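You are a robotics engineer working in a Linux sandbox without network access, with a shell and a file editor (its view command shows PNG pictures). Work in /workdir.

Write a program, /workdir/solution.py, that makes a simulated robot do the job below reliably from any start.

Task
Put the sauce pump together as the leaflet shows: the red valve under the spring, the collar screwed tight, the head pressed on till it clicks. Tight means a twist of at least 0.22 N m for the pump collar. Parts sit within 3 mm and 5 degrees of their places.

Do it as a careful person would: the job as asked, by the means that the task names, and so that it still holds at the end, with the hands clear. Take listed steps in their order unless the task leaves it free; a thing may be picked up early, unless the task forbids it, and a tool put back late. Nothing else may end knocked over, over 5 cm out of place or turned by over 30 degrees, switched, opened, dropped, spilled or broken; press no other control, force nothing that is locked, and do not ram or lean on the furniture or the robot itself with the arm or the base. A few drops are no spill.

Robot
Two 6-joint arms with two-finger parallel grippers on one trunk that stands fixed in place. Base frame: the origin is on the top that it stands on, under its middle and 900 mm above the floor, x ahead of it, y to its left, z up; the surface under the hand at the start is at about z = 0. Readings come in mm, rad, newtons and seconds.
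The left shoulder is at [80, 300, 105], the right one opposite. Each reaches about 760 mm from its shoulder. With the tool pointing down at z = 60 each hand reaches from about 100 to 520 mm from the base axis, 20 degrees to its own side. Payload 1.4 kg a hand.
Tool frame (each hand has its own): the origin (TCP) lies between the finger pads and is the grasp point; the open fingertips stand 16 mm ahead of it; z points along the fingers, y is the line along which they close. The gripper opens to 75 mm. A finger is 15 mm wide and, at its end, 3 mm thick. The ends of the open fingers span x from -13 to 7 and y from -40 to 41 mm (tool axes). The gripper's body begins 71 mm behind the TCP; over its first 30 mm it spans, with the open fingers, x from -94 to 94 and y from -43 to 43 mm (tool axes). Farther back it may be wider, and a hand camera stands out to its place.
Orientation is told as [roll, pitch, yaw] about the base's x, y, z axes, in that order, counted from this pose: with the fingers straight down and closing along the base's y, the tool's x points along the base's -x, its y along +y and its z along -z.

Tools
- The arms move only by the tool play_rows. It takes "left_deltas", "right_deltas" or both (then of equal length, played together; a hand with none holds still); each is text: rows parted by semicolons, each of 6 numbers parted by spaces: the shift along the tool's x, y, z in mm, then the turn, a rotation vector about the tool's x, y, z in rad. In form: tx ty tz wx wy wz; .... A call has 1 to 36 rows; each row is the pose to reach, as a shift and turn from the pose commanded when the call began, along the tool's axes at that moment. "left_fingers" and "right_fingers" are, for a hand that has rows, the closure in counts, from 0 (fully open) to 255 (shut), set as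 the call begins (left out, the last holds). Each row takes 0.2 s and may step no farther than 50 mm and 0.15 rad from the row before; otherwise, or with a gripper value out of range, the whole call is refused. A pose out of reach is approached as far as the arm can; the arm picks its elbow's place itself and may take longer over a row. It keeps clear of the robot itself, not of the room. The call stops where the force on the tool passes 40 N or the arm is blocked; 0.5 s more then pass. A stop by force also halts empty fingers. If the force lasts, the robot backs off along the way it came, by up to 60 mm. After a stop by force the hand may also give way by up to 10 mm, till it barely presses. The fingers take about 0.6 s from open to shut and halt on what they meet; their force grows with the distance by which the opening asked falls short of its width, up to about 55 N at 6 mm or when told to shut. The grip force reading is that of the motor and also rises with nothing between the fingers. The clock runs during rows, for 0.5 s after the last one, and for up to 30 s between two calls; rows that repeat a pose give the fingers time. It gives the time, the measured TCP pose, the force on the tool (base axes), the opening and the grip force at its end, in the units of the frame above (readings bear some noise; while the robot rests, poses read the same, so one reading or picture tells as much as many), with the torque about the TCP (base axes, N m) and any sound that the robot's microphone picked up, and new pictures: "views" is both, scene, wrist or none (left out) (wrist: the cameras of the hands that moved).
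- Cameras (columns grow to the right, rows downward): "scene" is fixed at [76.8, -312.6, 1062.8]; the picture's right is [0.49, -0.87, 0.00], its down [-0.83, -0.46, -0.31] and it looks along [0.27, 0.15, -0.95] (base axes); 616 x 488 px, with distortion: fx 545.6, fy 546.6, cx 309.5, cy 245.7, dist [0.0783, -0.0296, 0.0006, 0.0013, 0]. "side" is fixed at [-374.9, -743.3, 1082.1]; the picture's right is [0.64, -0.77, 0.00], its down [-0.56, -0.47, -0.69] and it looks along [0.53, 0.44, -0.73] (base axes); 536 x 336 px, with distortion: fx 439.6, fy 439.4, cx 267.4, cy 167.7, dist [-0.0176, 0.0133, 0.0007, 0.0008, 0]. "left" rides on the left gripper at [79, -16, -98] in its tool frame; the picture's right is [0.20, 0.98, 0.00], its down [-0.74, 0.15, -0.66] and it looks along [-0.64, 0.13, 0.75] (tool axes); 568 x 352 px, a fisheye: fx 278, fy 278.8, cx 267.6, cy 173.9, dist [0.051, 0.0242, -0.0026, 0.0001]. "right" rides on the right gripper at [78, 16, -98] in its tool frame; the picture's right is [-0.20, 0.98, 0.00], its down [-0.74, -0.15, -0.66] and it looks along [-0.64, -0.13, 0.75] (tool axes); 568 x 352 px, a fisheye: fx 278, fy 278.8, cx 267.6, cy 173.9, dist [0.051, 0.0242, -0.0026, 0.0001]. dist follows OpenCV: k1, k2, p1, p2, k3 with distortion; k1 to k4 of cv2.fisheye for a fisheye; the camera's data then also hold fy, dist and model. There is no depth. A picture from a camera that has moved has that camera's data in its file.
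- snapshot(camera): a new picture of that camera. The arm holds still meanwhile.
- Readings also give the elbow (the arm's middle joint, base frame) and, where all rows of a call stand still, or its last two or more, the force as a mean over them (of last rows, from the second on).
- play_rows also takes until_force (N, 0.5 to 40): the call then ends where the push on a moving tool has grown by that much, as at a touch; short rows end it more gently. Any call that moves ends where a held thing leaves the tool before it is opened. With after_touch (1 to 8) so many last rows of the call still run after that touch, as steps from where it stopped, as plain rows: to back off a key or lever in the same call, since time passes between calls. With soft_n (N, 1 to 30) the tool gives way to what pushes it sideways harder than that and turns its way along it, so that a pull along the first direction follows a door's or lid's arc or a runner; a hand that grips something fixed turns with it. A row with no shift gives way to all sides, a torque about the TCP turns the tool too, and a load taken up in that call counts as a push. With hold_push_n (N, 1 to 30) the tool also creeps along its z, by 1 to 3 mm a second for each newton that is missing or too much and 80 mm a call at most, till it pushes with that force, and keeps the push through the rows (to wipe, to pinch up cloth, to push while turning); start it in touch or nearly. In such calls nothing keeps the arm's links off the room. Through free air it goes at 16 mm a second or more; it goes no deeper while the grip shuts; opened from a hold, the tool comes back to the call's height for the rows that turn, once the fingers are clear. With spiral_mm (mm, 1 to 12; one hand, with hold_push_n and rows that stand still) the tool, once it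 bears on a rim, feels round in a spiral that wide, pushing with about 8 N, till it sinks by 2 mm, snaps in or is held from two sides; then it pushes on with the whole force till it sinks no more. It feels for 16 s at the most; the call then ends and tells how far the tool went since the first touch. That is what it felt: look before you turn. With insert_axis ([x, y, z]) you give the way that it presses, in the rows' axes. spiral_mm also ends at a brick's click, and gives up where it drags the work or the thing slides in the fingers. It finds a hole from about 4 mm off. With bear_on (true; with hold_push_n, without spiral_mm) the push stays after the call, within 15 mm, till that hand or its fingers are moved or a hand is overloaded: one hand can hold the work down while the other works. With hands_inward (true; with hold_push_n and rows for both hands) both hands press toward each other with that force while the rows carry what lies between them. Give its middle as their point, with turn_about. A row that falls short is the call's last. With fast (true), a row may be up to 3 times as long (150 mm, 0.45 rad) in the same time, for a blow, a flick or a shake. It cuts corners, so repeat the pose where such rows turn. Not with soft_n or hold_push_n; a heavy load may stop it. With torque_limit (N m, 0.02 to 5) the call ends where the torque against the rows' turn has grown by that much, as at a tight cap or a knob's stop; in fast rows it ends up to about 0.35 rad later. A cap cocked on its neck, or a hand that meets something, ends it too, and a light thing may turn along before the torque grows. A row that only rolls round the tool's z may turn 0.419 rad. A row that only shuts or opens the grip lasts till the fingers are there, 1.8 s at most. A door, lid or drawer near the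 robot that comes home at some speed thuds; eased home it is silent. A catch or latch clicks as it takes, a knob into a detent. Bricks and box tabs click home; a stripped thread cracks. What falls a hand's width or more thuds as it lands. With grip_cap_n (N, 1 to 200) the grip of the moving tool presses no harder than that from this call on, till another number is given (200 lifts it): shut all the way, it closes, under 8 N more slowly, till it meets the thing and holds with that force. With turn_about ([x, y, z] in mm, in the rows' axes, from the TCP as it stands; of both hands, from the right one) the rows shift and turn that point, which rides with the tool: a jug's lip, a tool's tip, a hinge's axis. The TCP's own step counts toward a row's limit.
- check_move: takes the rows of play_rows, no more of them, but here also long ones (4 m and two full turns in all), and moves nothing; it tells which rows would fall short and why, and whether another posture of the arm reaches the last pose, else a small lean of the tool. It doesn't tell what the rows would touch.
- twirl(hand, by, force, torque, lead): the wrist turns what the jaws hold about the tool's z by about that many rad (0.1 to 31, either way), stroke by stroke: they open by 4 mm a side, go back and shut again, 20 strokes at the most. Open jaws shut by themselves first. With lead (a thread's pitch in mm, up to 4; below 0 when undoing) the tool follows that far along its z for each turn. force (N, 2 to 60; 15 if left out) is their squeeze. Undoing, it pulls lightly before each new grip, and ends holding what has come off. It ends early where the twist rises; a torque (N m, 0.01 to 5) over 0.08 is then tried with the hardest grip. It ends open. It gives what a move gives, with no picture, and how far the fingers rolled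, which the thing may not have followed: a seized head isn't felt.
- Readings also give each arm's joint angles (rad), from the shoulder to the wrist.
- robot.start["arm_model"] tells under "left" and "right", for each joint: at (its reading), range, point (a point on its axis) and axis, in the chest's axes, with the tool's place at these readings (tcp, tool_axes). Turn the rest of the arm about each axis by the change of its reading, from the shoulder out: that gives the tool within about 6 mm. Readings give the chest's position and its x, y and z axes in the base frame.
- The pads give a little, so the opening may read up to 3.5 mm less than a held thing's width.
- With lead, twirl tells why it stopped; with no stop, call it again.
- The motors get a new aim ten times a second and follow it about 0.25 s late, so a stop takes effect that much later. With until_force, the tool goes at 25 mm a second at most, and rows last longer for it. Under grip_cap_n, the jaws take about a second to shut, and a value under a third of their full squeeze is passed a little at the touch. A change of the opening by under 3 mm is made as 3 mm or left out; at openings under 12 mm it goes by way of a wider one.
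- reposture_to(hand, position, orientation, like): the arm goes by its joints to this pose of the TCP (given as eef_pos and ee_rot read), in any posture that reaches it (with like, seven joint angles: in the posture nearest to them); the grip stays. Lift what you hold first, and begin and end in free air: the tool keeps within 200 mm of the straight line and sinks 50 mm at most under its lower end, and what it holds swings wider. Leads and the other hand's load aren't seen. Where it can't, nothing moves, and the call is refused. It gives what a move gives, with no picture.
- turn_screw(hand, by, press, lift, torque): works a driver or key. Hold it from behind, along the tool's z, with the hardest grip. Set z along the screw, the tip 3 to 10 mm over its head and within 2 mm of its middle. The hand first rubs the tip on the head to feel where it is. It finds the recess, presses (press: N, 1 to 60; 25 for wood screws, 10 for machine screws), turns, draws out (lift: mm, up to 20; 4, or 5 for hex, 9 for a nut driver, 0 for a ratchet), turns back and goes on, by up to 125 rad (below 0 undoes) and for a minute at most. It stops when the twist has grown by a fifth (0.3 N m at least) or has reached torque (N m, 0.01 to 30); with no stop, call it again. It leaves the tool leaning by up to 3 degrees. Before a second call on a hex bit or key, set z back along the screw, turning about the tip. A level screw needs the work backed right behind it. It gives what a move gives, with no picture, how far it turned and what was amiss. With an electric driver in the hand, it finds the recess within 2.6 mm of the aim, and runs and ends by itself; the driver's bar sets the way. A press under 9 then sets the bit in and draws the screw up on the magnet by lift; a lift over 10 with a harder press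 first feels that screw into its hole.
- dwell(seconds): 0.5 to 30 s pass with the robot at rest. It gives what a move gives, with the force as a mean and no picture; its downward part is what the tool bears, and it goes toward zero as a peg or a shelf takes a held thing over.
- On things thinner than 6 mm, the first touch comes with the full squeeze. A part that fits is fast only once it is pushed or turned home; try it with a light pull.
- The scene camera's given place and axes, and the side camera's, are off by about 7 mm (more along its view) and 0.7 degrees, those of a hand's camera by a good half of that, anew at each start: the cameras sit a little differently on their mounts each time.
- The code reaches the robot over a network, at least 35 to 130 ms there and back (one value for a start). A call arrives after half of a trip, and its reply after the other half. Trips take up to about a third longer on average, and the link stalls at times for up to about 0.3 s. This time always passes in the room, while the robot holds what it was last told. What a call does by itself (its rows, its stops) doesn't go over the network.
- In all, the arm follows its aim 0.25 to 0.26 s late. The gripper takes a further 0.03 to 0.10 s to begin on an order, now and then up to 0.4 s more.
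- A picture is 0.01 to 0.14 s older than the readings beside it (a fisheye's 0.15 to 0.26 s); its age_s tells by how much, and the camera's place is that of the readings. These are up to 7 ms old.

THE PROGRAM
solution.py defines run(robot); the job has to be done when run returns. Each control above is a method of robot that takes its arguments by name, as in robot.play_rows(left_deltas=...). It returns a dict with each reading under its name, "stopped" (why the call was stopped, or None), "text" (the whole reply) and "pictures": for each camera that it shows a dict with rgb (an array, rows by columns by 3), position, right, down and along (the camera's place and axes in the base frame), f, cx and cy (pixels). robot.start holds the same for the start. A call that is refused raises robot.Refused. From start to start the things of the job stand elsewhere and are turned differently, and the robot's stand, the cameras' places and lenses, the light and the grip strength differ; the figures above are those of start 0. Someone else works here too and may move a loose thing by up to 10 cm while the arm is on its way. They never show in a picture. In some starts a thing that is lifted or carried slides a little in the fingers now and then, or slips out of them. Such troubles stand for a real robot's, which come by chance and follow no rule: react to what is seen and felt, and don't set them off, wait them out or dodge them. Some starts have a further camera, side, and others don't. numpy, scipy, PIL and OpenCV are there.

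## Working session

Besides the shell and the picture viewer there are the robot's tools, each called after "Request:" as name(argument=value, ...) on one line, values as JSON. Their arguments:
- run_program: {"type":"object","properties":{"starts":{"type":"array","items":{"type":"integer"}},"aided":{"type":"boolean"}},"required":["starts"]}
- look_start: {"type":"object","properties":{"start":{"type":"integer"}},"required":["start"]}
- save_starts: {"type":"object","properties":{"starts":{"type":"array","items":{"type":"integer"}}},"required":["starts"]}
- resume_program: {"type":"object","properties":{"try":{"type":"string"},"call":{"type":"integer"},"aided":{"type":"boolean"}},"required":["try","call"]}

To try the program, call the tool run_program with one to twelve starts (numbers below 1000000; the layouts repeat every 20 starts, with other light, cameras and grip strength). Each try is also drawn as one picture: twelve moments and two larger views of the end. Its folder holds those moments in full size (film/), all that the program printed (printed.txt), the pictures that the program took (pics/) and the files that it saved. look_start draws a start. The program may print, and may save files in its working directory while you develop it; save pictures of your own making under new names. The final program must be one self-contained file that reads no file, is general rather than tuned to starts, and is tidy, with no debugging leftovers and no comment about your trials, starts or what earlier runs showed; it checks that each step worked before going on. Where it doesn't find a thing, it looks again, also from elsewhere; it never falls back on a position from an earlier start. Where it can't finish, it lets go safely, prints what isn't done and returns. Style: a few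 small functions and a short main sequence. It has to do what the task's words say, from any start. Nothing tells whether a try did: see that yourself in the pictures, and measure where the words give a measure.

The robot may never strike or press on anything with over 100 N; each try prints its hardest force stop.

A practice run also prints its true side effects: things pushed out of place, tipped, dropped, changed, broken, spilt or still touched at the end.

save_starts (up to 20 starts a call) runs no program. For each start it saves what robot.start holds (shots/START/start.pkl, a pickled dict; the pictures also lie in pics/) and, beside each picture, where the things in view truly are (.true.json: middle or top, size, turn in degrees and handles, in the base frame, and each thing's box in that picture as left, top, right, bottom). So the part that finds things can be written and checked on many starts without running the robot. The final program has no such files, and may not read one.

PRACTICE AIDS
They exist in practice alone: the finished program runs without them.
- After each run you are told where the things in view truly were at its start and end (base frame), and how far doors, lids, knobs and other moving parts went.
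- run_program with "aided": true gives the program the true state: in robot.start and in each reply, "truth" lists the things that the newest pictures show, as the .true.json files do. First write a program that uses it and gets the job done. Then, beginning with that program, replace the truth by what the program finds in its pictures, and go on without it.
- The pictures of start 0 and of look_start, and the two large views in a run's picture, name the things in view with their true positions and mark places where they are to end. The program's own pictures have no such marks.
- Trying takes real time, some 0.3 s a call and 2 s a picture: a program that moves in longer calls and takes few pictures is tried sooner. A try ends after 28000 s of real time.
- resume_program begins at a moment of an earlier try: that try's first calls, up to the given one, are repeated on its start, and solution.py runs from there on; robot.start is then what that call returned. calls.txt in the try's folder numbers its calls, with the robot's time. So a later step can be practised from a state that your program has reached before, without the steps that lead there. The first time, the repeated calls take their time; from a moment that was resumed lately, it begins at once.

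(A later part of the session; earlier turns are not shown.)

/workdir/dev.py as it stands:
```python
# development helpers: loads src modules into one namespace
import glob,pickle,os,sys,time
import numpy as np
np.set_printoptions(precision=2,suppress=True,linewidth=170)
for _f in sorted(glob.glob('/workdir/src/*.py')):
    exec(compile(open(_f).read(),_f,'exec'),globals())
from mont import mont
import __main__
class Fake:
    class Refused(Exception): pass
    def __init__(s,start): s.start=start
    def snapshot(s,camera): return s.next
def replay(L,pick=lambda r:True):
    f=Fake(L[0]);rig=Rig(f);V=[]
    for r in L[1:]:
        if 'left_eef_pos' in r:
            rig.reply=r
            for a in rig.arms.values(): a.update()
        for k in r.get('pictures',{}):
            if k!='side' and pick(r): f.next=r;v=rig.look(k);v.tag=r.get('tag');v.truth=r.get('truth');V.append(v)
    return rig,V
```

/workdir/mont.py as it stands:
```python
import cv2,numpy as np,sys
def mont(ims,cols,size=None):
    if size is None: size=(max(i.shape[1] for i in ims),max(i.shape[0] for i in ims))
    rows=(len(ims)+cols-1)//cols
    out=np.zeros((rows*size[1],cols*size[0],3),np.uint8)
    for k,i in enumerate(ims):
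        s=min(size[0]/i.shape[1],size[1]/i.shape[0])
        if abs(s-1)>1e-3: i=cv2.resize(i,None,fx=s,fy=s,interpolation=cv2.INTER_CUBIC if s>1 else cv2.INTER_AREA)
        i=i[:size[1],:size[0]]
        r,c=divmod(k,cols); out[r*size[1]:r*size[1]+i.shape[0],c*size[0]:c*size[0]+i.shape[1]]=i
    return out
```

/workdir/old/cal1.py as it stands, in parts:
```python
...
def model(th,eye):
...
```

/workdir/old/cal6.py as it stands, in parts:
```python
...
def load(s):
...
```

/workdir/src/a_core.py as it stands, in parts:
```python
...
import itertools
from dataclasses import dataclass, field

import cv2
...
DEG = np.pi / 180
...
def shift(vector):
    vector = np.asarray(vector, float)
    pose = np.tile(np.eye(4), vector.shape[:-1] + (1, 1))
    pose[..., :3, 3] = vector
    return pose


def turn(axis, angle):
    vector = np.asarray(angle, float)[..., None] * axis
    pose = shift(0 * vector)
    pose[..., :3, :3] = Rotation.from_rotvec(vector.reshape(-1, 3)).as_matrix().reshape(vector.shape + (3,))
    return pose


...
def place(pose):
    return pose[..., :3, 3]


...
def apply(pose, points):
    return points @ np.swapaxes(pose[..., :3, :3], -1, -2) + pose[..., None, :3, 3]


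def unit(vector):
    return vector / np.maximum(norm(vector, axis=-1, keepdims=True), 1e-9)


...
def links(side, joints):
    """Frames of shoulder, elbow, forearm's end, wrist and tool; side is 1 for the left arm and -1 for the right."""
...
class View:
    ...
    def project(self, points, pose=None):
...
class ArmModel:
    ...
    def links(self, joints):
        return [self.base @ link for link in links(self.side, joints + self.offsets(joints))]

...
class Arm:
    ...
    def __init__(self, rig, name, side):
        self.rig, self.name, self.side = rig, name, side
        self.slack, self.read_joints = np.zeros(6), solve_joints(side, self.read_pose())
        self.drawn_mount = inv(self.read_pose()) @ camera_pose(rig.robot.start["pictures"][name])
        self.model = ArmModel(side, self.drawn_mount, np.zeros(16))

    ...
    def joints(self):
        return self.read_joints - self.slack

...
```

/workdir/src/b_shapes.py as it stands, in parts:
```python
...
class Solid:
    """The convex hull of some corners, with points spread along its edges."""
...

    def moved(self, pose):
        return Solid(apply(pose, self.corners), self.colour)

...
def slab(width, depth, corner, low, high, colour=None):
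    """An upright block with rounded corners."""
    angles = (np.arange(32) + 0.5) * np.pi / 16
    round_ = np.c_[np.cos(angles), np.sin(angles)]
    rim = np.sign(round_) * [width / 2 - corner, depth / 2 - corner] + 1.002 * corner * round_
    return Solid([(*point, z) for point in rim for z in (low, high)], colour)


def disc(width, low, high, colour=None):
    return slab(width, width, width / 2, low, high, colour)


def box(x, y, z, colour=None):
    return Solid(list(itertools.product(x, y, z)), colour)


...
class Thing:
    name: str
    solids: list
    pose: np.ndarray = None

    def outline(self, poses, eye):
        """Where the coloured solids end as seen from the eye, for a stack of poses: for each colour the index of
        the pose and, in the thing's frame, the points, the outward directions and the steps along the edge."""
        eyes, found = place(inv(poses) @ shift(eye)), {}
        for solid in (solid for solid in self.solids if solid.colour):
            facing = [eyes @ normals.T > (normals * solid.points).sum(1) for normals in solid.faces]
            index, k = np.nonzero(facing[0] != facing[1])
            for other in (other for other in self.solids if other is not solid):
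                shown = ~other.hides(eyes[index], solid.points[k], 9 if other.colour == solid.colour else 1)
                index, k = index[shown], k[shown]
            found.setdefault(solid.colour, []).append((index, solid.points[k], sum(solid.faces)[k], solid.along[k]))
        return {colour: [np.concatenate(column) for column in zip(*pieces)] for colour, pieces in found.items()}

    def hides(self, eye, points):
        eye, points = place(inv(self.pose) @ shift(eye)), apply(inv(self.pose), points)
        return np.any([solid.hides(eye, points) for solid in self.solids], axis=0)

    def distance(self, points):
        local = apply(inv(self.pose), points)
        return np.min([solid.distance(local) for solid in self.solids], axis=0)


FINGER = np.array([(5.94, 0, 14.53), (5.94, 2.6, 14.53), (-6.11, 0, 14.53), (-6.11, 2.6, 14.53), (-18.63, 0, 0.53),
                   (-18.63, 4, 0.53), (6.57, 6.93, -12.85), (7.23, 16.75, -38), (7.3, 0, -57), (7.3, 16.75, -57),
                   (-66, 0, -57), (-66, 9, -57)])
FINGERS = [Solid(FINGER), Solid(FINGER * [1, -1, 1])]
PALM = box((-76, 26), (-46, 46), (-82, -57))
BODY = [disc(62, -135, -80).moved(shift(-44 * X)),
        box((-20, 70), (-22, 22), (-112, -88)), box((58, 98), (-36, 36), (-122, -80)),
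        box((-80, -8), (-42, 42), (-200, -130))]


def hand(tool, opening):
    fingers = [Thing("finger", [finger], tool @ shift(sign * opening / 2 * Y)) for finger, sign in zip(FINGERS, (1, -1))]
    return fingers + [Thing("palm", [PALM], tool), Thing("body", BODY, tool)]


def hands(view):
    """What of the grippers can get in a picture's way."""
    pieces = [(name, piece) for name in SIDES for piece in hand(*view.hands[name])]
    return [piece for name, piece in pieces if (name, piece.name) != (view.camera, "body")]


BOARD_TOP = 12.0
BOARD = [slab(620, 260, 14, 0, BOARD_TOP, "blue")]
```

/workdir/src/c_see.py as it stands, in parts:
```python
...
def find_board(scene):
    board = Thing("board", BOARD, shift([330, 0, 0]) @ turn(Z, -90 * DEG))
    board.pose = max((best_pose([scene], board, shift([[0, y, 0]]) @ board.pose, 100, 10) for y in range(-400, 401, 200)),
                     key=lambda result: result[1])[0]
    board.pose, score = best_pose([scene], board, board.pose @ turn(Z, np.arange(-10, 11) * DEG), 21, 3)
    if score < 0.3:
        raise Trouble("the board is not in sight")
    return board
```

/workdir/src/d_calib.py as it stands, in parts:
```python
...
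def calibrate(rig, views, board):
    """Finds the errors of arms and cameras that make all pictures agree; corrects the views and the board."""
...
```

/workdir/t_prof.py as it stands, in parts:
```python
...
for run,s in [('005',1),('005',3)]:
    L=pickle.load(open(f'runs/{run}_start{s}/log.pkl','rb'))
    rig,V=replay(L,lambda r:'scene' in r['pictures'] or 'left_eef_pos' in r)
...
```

View /workdir/v/a.png

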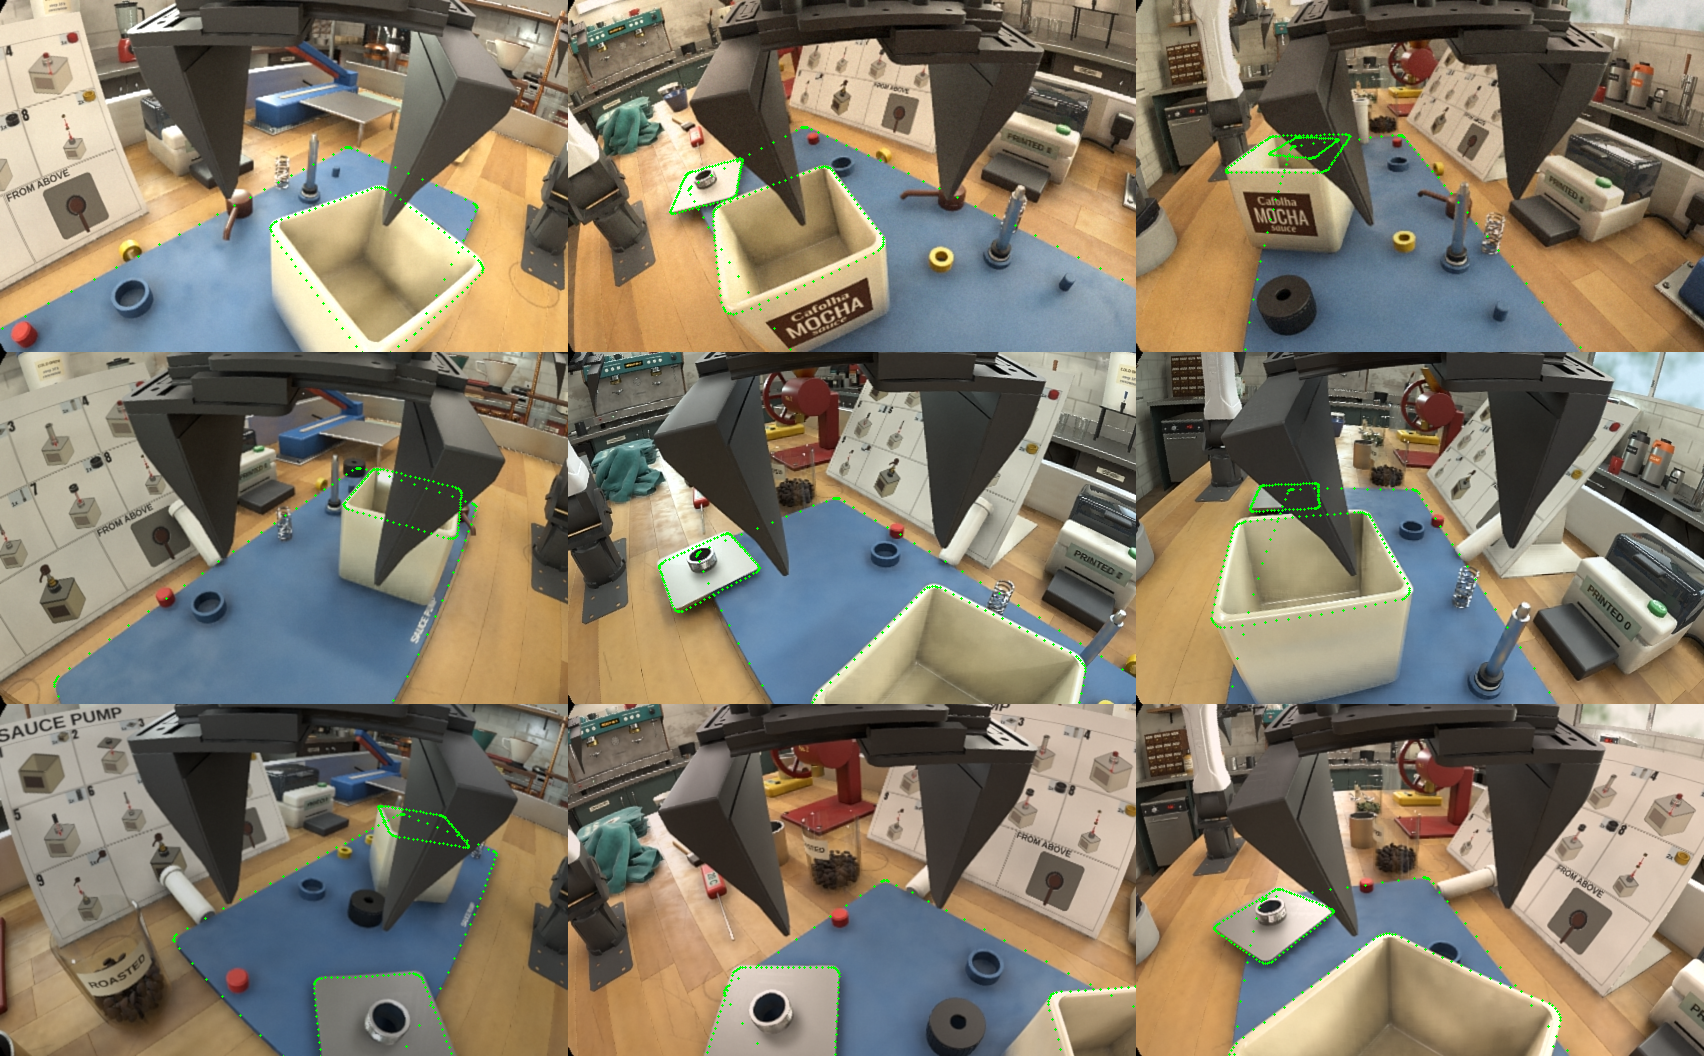

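```bash
cd /workdir && rm -f .gitignore; cat >> dev.py <<'E'
def rectify(v,centre,half=(30,30),k=7,up=Z):
    centre=np.array(centre,float);d=centre-place(v.pose);r=unit(np.cross(d,up))
    a,b=np.meshgrid(np.arange(-half[0]*k,half[0]*k)/k,-np.arange(-half[1]*k,half[1]*k)/k)
    px=v.project(centre+a[...,None]*r+b[...,None]*up).astype(np.float32)
    im=cv2.remap(v.picture['rgb'][:,:,::-1],px,None,cv2.INTER_CUBIC)
    for i in range(-half[0]//5*5,half[0]+1,5):
        for j in range(-half[1]//5*5,half[1]+1,5):
            cv2.circle(im,((i+half[0])*k,(half[1]-j)*k),2 if i==0 or j==0 else 1,(0,255,0),-1)
    cv2.putText(im,'el%.0f d%.0f z%.0f'%(np.degrees(np.arcsin(-unit(d)[2])),norm(d),centre[2]),(2,12),0,.45,(255,255,255));return im
E
sed -i '2i os_=__import__("os");os_.environ.update(OMP_NUM_THREADS="1",OPENBLAS_NUM_THREADS="1")' dev.py; python t_prof.py; python - <<'E'
import pickle,numpy as np
R={}
for s in range(20):
    import json,glob
    th={t['name']:t for f in glob.glob(f'/workdir/shots/{s}/pics/*.true.json') for t in json.load(open(f))['things']}
    if 'pump drying board' not in th: continue
    b=np.array(th['pump drying board']['centre'])
    for n,t in th.items():
        if not n.startswith(('pump b','pump c','pump h','foot','return','portion','crock','sauce c','pump d')): R.setdefault(n,[]).append((np.array(t['centre'])-[b[0],b[1],0],t.get('size'),t.get('yaw')))
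for n,v in R.items():
    c=np.array([x[0] for x in v]);print(n,len(v),c.min(0),c.max(0),v[0][1],sorted({x[2] for x in v if x[2] is not None}))
print([(int(x[0][0]),int(x[0][1])) for x in R['sauce pump leaflet']],[(int(x[0][0]),int(x[0][1])) for x in R['label printer']])
E
```

```text
pump plunger 12 [  73. -126.   60.] [  77. -123.   60.] [21.0, 21.0, 95.0] [-91.0, -90.0, -89.0]
cup of grounds 10 [ 24. 496.  33.] [ 48. 512.  33.] [60.0, 57.0, 65.0] [-90.0]
roasted bean jar 12 [ 57. 366.  50.] [ 88. 382.  50.] [80.0, 80.0, 100.0] [-90.0, -89.0]
print key 10 [ 247. -144.   79.] [ 271. -128.   79.] None []
label printer 6 [ 264. -100.   51.] [288. -88.  51.] [130.0, 200.0, 101.0] [-90.0]
label printer cover 1 [ 326. -100.   91.] [ 326. -100.   91.] None []
probe thermometer 9 [-97. 459.   9.] [-73. 475.   9.] [215.0, 32.0, 18.0] [-100.0]
sauce pump leaflet 6 [268. 198. 133.] [301. 255. 133.] [420.0, 193.0, 265.0] [-93.0, -91.0, -88.0, -87.0, -83.0]
sample pouch 2 [ -33. -622.    6.] [ -15. -618.    6.] None []
sealer jaw 2 [ 287. -428.  160.] [ 305. -424.  160.] None []
[(268, 227), (280, 228), (291, 255), (301, 243), (284, 224), (284, 198)] [(275, -100), (275, -100), (282, -88), (275, -100), (264, -92), (288, -90)]
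```

View /workdir/v/a.png

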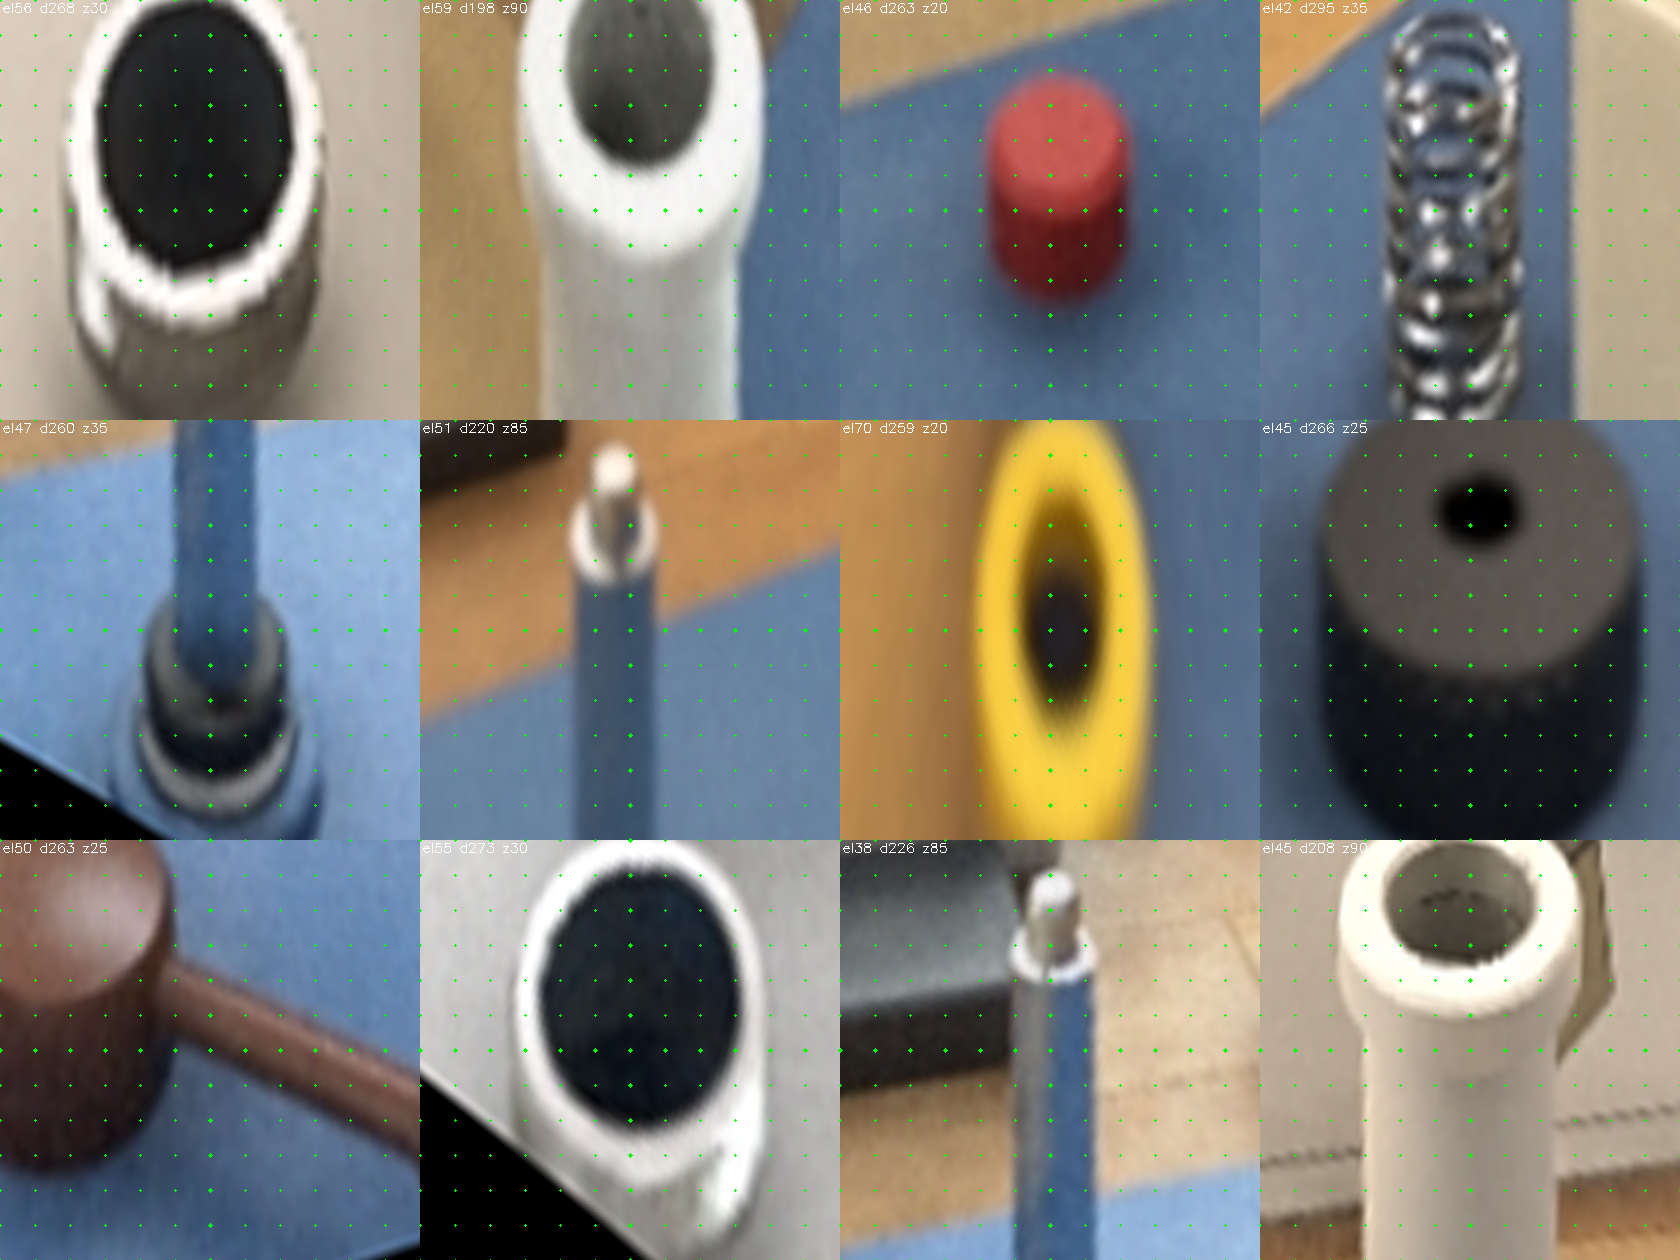

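```bash
cd /workdir && python - <<'E'
s=open('/workdir/src/b_shapes.py').read()
s=s.replace('''    def moved(self, pose):''','''    @cached_property
    def skin(self):
        """Points spread over the surface."""
        spacing, triangles = np.clip(self.radius / 9, 4, 14), self.corners[ConvexHull(self.corners).simplices]
        shares = np.array([(a, b, 24 - a - b) for a in range(25) for b in range(25 - a)]) / 24
        points = np.vstack([self.corners, *(shares @ triangles)])
        return points[np.unique(np.round(points / spacing), axis=0, return_index=True)[1]]

    def moved(self, pose):''')
s=s.replace('''    pose: np.ndarray = None

''','''    pose: np.ndarray = None
    berth: float = 1.0  # how wide a berth it is given, compared with other things

''')
s=s.replace('''        local = apply(inv(self.pose), points)
        return np.min([solid.distance(local) for solid in self.solids], axis=0)
''','''        local = apply(inv(self.pose), points)
        return np.min([solid.distance(local) for solid in self.solids], axis=0)

    def at(self, pose):
        return replace(self, pose=pose)


def clearance(movers, obstacles, enough=12.0):
    """The narrowest gap, counted in berths, for each pose in the movers' stacks of poses."""
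    gaps = np.full(len(movers[0].pose), enough)
    pieces = [(mover.pose, solid) for mover in movers for solid in mover.solids]
    centres = np.array([place(poses @ shift(solid.centre)) for poses, solid in pieces])
    for obstacle in obstacles:
        for (poses, solid), distance in zip(pieces, obstacle.distance(centres)):
            near = (distance - solid.radius < gaps * obstacle.berth) & (gaps > 0)
            if near.any():
                gap = obstacle.distance(apply(poses[near], solid.skin)).min(-1) / obstacle.berth
                gaps[near] = np.minimum(gaps[near], gap)
    return gaps
''')
i=s.index('BOARD_TOP =')
s=s[:i]+'''def limbs(arm, joints, opening):
    """The arm from the elbow on, as things."""
    _, elbow, forearm, _, tool = arm.model.links(joints)
    return hand(tool, opening) + [Thing("forearm", FOREARM_SOLIDS, elbow), Thing("wrist", WRIST_SOLIDS, forearm)]


FOREARM_SOLIDS = [box((-95, -25), (-35, 35), (-30, 245))]
WRIST_SOLIDS = [box((-38, 38), (-42, 42), (-35, 100))]
UPPER_ARM_SOLIDS = [box((-42, 42), (-48, 48), (-40, 305))]

BOARD_TOP = 12.0
BOARD = [slab(260, 620, 14, 0, BOARD_TOP, "blue")]
PLUNGER_SOCKET = np.array([75, -125, BOARD_TOP])


def fixtures(board):
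    """What stands fast: the top, the board with its sockets, the robot's feet, and room for what is behind the board."""
    leaflet = Solid([(x, y, z) for x, z in ((168, 0), (320, 270), (420, 270), (420, 0)) for y in (-15, 470)])
    printer = Solid([(x, y, z) for x, z in ((165, 0), (165, 35), (205, 110), (400, 110), (400, 0)) for y in (-175, -15)])
    behind = [leaflet, printer, box((150, 400), (-620, -250), (0, 190)), box((-60, 160), (-560, -330), (0, 75)),
              box((10, 135), (322, 550), (0, 105)), box((110, 400), (440, 800), (0, 330))]
    sockets = [disc(width, 0, height).moved(shift([x, y, BOARD_TOP]))
               for x, y, width, height in ((75, -125, 30, 8), (75, 150, 38, 16), (75, -200, 10, 14))]
    feet = [disc(width, 0, height).moved(shift([x, y, 0]))
            for x, y, width, height in ((0, 0, 110, 600), (60, 300, 110, 150), (60, -300, 110, 150))]
    return [Thing("top", [box((-300, 900), (-900, 900), (-50, 0))], np.eye(4), 0.3), replace(board, berth=0.3),
            Thing("behind", behind, board.pose), Thing("sockets", sockets, board.pose), Thing("feet", feet, np.eye(4))]


@dataclass(eq=False)
class Part(Thing):
    """A part of the pump; its frame lies in the middle of its underside. Heights on the pump count from the
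    crock's underside, and the crock's label and the head's spout point along x."""
    grips: tuple = ()  # where it can be held: height and width, best first
    turns: int = 24  # in how many positions about its axis it is the same
    mouth: float = 0.0  # its height on the pump where it starts to go in
    free: float = 0.0  # the height from which it can be let go
    seat: float = 0.0  # its height when home
    reversible: bool = False


def pump_parts():
    spout = disc(9.5, 0, 62, "brown").moved(shift(16 * Z) @ turn(Y, 90 * DEG))
    ring = dict(solids=[disc(24, 0, 12, "yellow")], grips=((11, 24), (13, 24), (6, 24)), reversible=True)
    parts = [
        Part("crock", [slab(112, 112, 10, 0, 100, "cream")], turns=1),
        Part("lid", [slab(114, 114, 10, 7, 10, "grey"), slab(100, 100, 8, 0, 7), disc(36, 10, 26)],
             grips=((22, 36), (24, 36)), turns=4, mouth=100, free=93, seat=93),
        Part("barrel", [disc(28, 0, 88, "white"), disc(35, 88, 96, "white")],
             grips=((92, 35), (68, 28), (50, 28), (32, 28)), mouth=119, free=103, seat=31),
        Part("valve", [disc(21, 0, 16, "red")], grips=((17, 21), (15, 21), (8, 21)), mouth=127, free=123, seat=35,
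             reversible=True),
        Part("spring", [disc(20, 0, 46, "steel")], grips=((36, 20), (25, 20)), mouth=127, free=117, seat=51, reversible=True),
        Part("plunger", [disc(21, 0, 16, "black"), disc(12, 16, 85), disc(6.5, 85, 95)],
             grips=((58, 12), (72, 12)), mouth=127, free=105, seat=97),
        Part("collar", [disc(46, 0, 26, "black")], grips=((17, 46), (21, 46), (13, 46)), mouth=166, free=119, seat=106),
        Part("first ring", **ring, mouth=192, free=178, seat=132),
        Part("second ring", **ring, mouth=192, free=178, seat=144),
        Part("head", [disc(34, 0, 24, "brown"), spout], grips=((14, 34), (18, 34)), turns=1, mouth=192, free=182, seat=182)]
    return {part.name: part for part in parts}
'''
open('/workdir/src/b_shapes.py','w').write(s)
s=open('/workdir/src/a_core.py').read()
s=s.replace("from dataclasses import dataclass, field\n","from dataclasses import dataclass, field, replace\nfrom functools import cached_property\n")
open('/workdir/src/a_core.py','w').write(s)
s=open('/workdir/src/c_see.py').read()
s=s.replace("shift([330, 0, 0]) @ turn(Z, -90 * DEG))","shift([330, 0, 0]))")
open('/workdir/src/c_see.py','w').write(s)
E
cat > t_fix.py <<'E'
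from dev import *
ims=[]
for run,s in [('006',2),('006',19)]:
    L=pickle.load(open(f'runs/{run}_start{s}/log.pkl','rb'))
    rig,V=replay(L,lambda r:r.get('tag')=='cal' or 'scene' in r['pictures'])
    board=find_board(V[0]);calibrate(rig,V,board)
    for v in [V[0],V[1],V[9]]:
        im=v.picture['rgb'][:,:,::-1].copy();T=fixtures(board)[2:]+(limbs(rig.arms['left'],v.joints['left'],75)+limbs(rig.arms['right'],v.joints['right'],75) if v.camera=='scene' else hands(v)[:3] if v.camera=='left' else hands(v)[4:])
        for t in T:
          for S in t.solids:
            P=apply(t.pose,S.points)
            if len(S.corners)>60: P=P[abs(S.along[:,2])<.01][::2]
            for u in v.project(P):
                if np.abs(u).max()<2000: cv2.circle(im,tuple(int(round(x)) for x in u),1,(0,255,0),-1)
        ims.append(im[::-1,::-1].copy())
cv2.imwrite('v/a.png',mont(ims,3,(616,488)))
E
python t_fix.py
```

```text
(no output)
```

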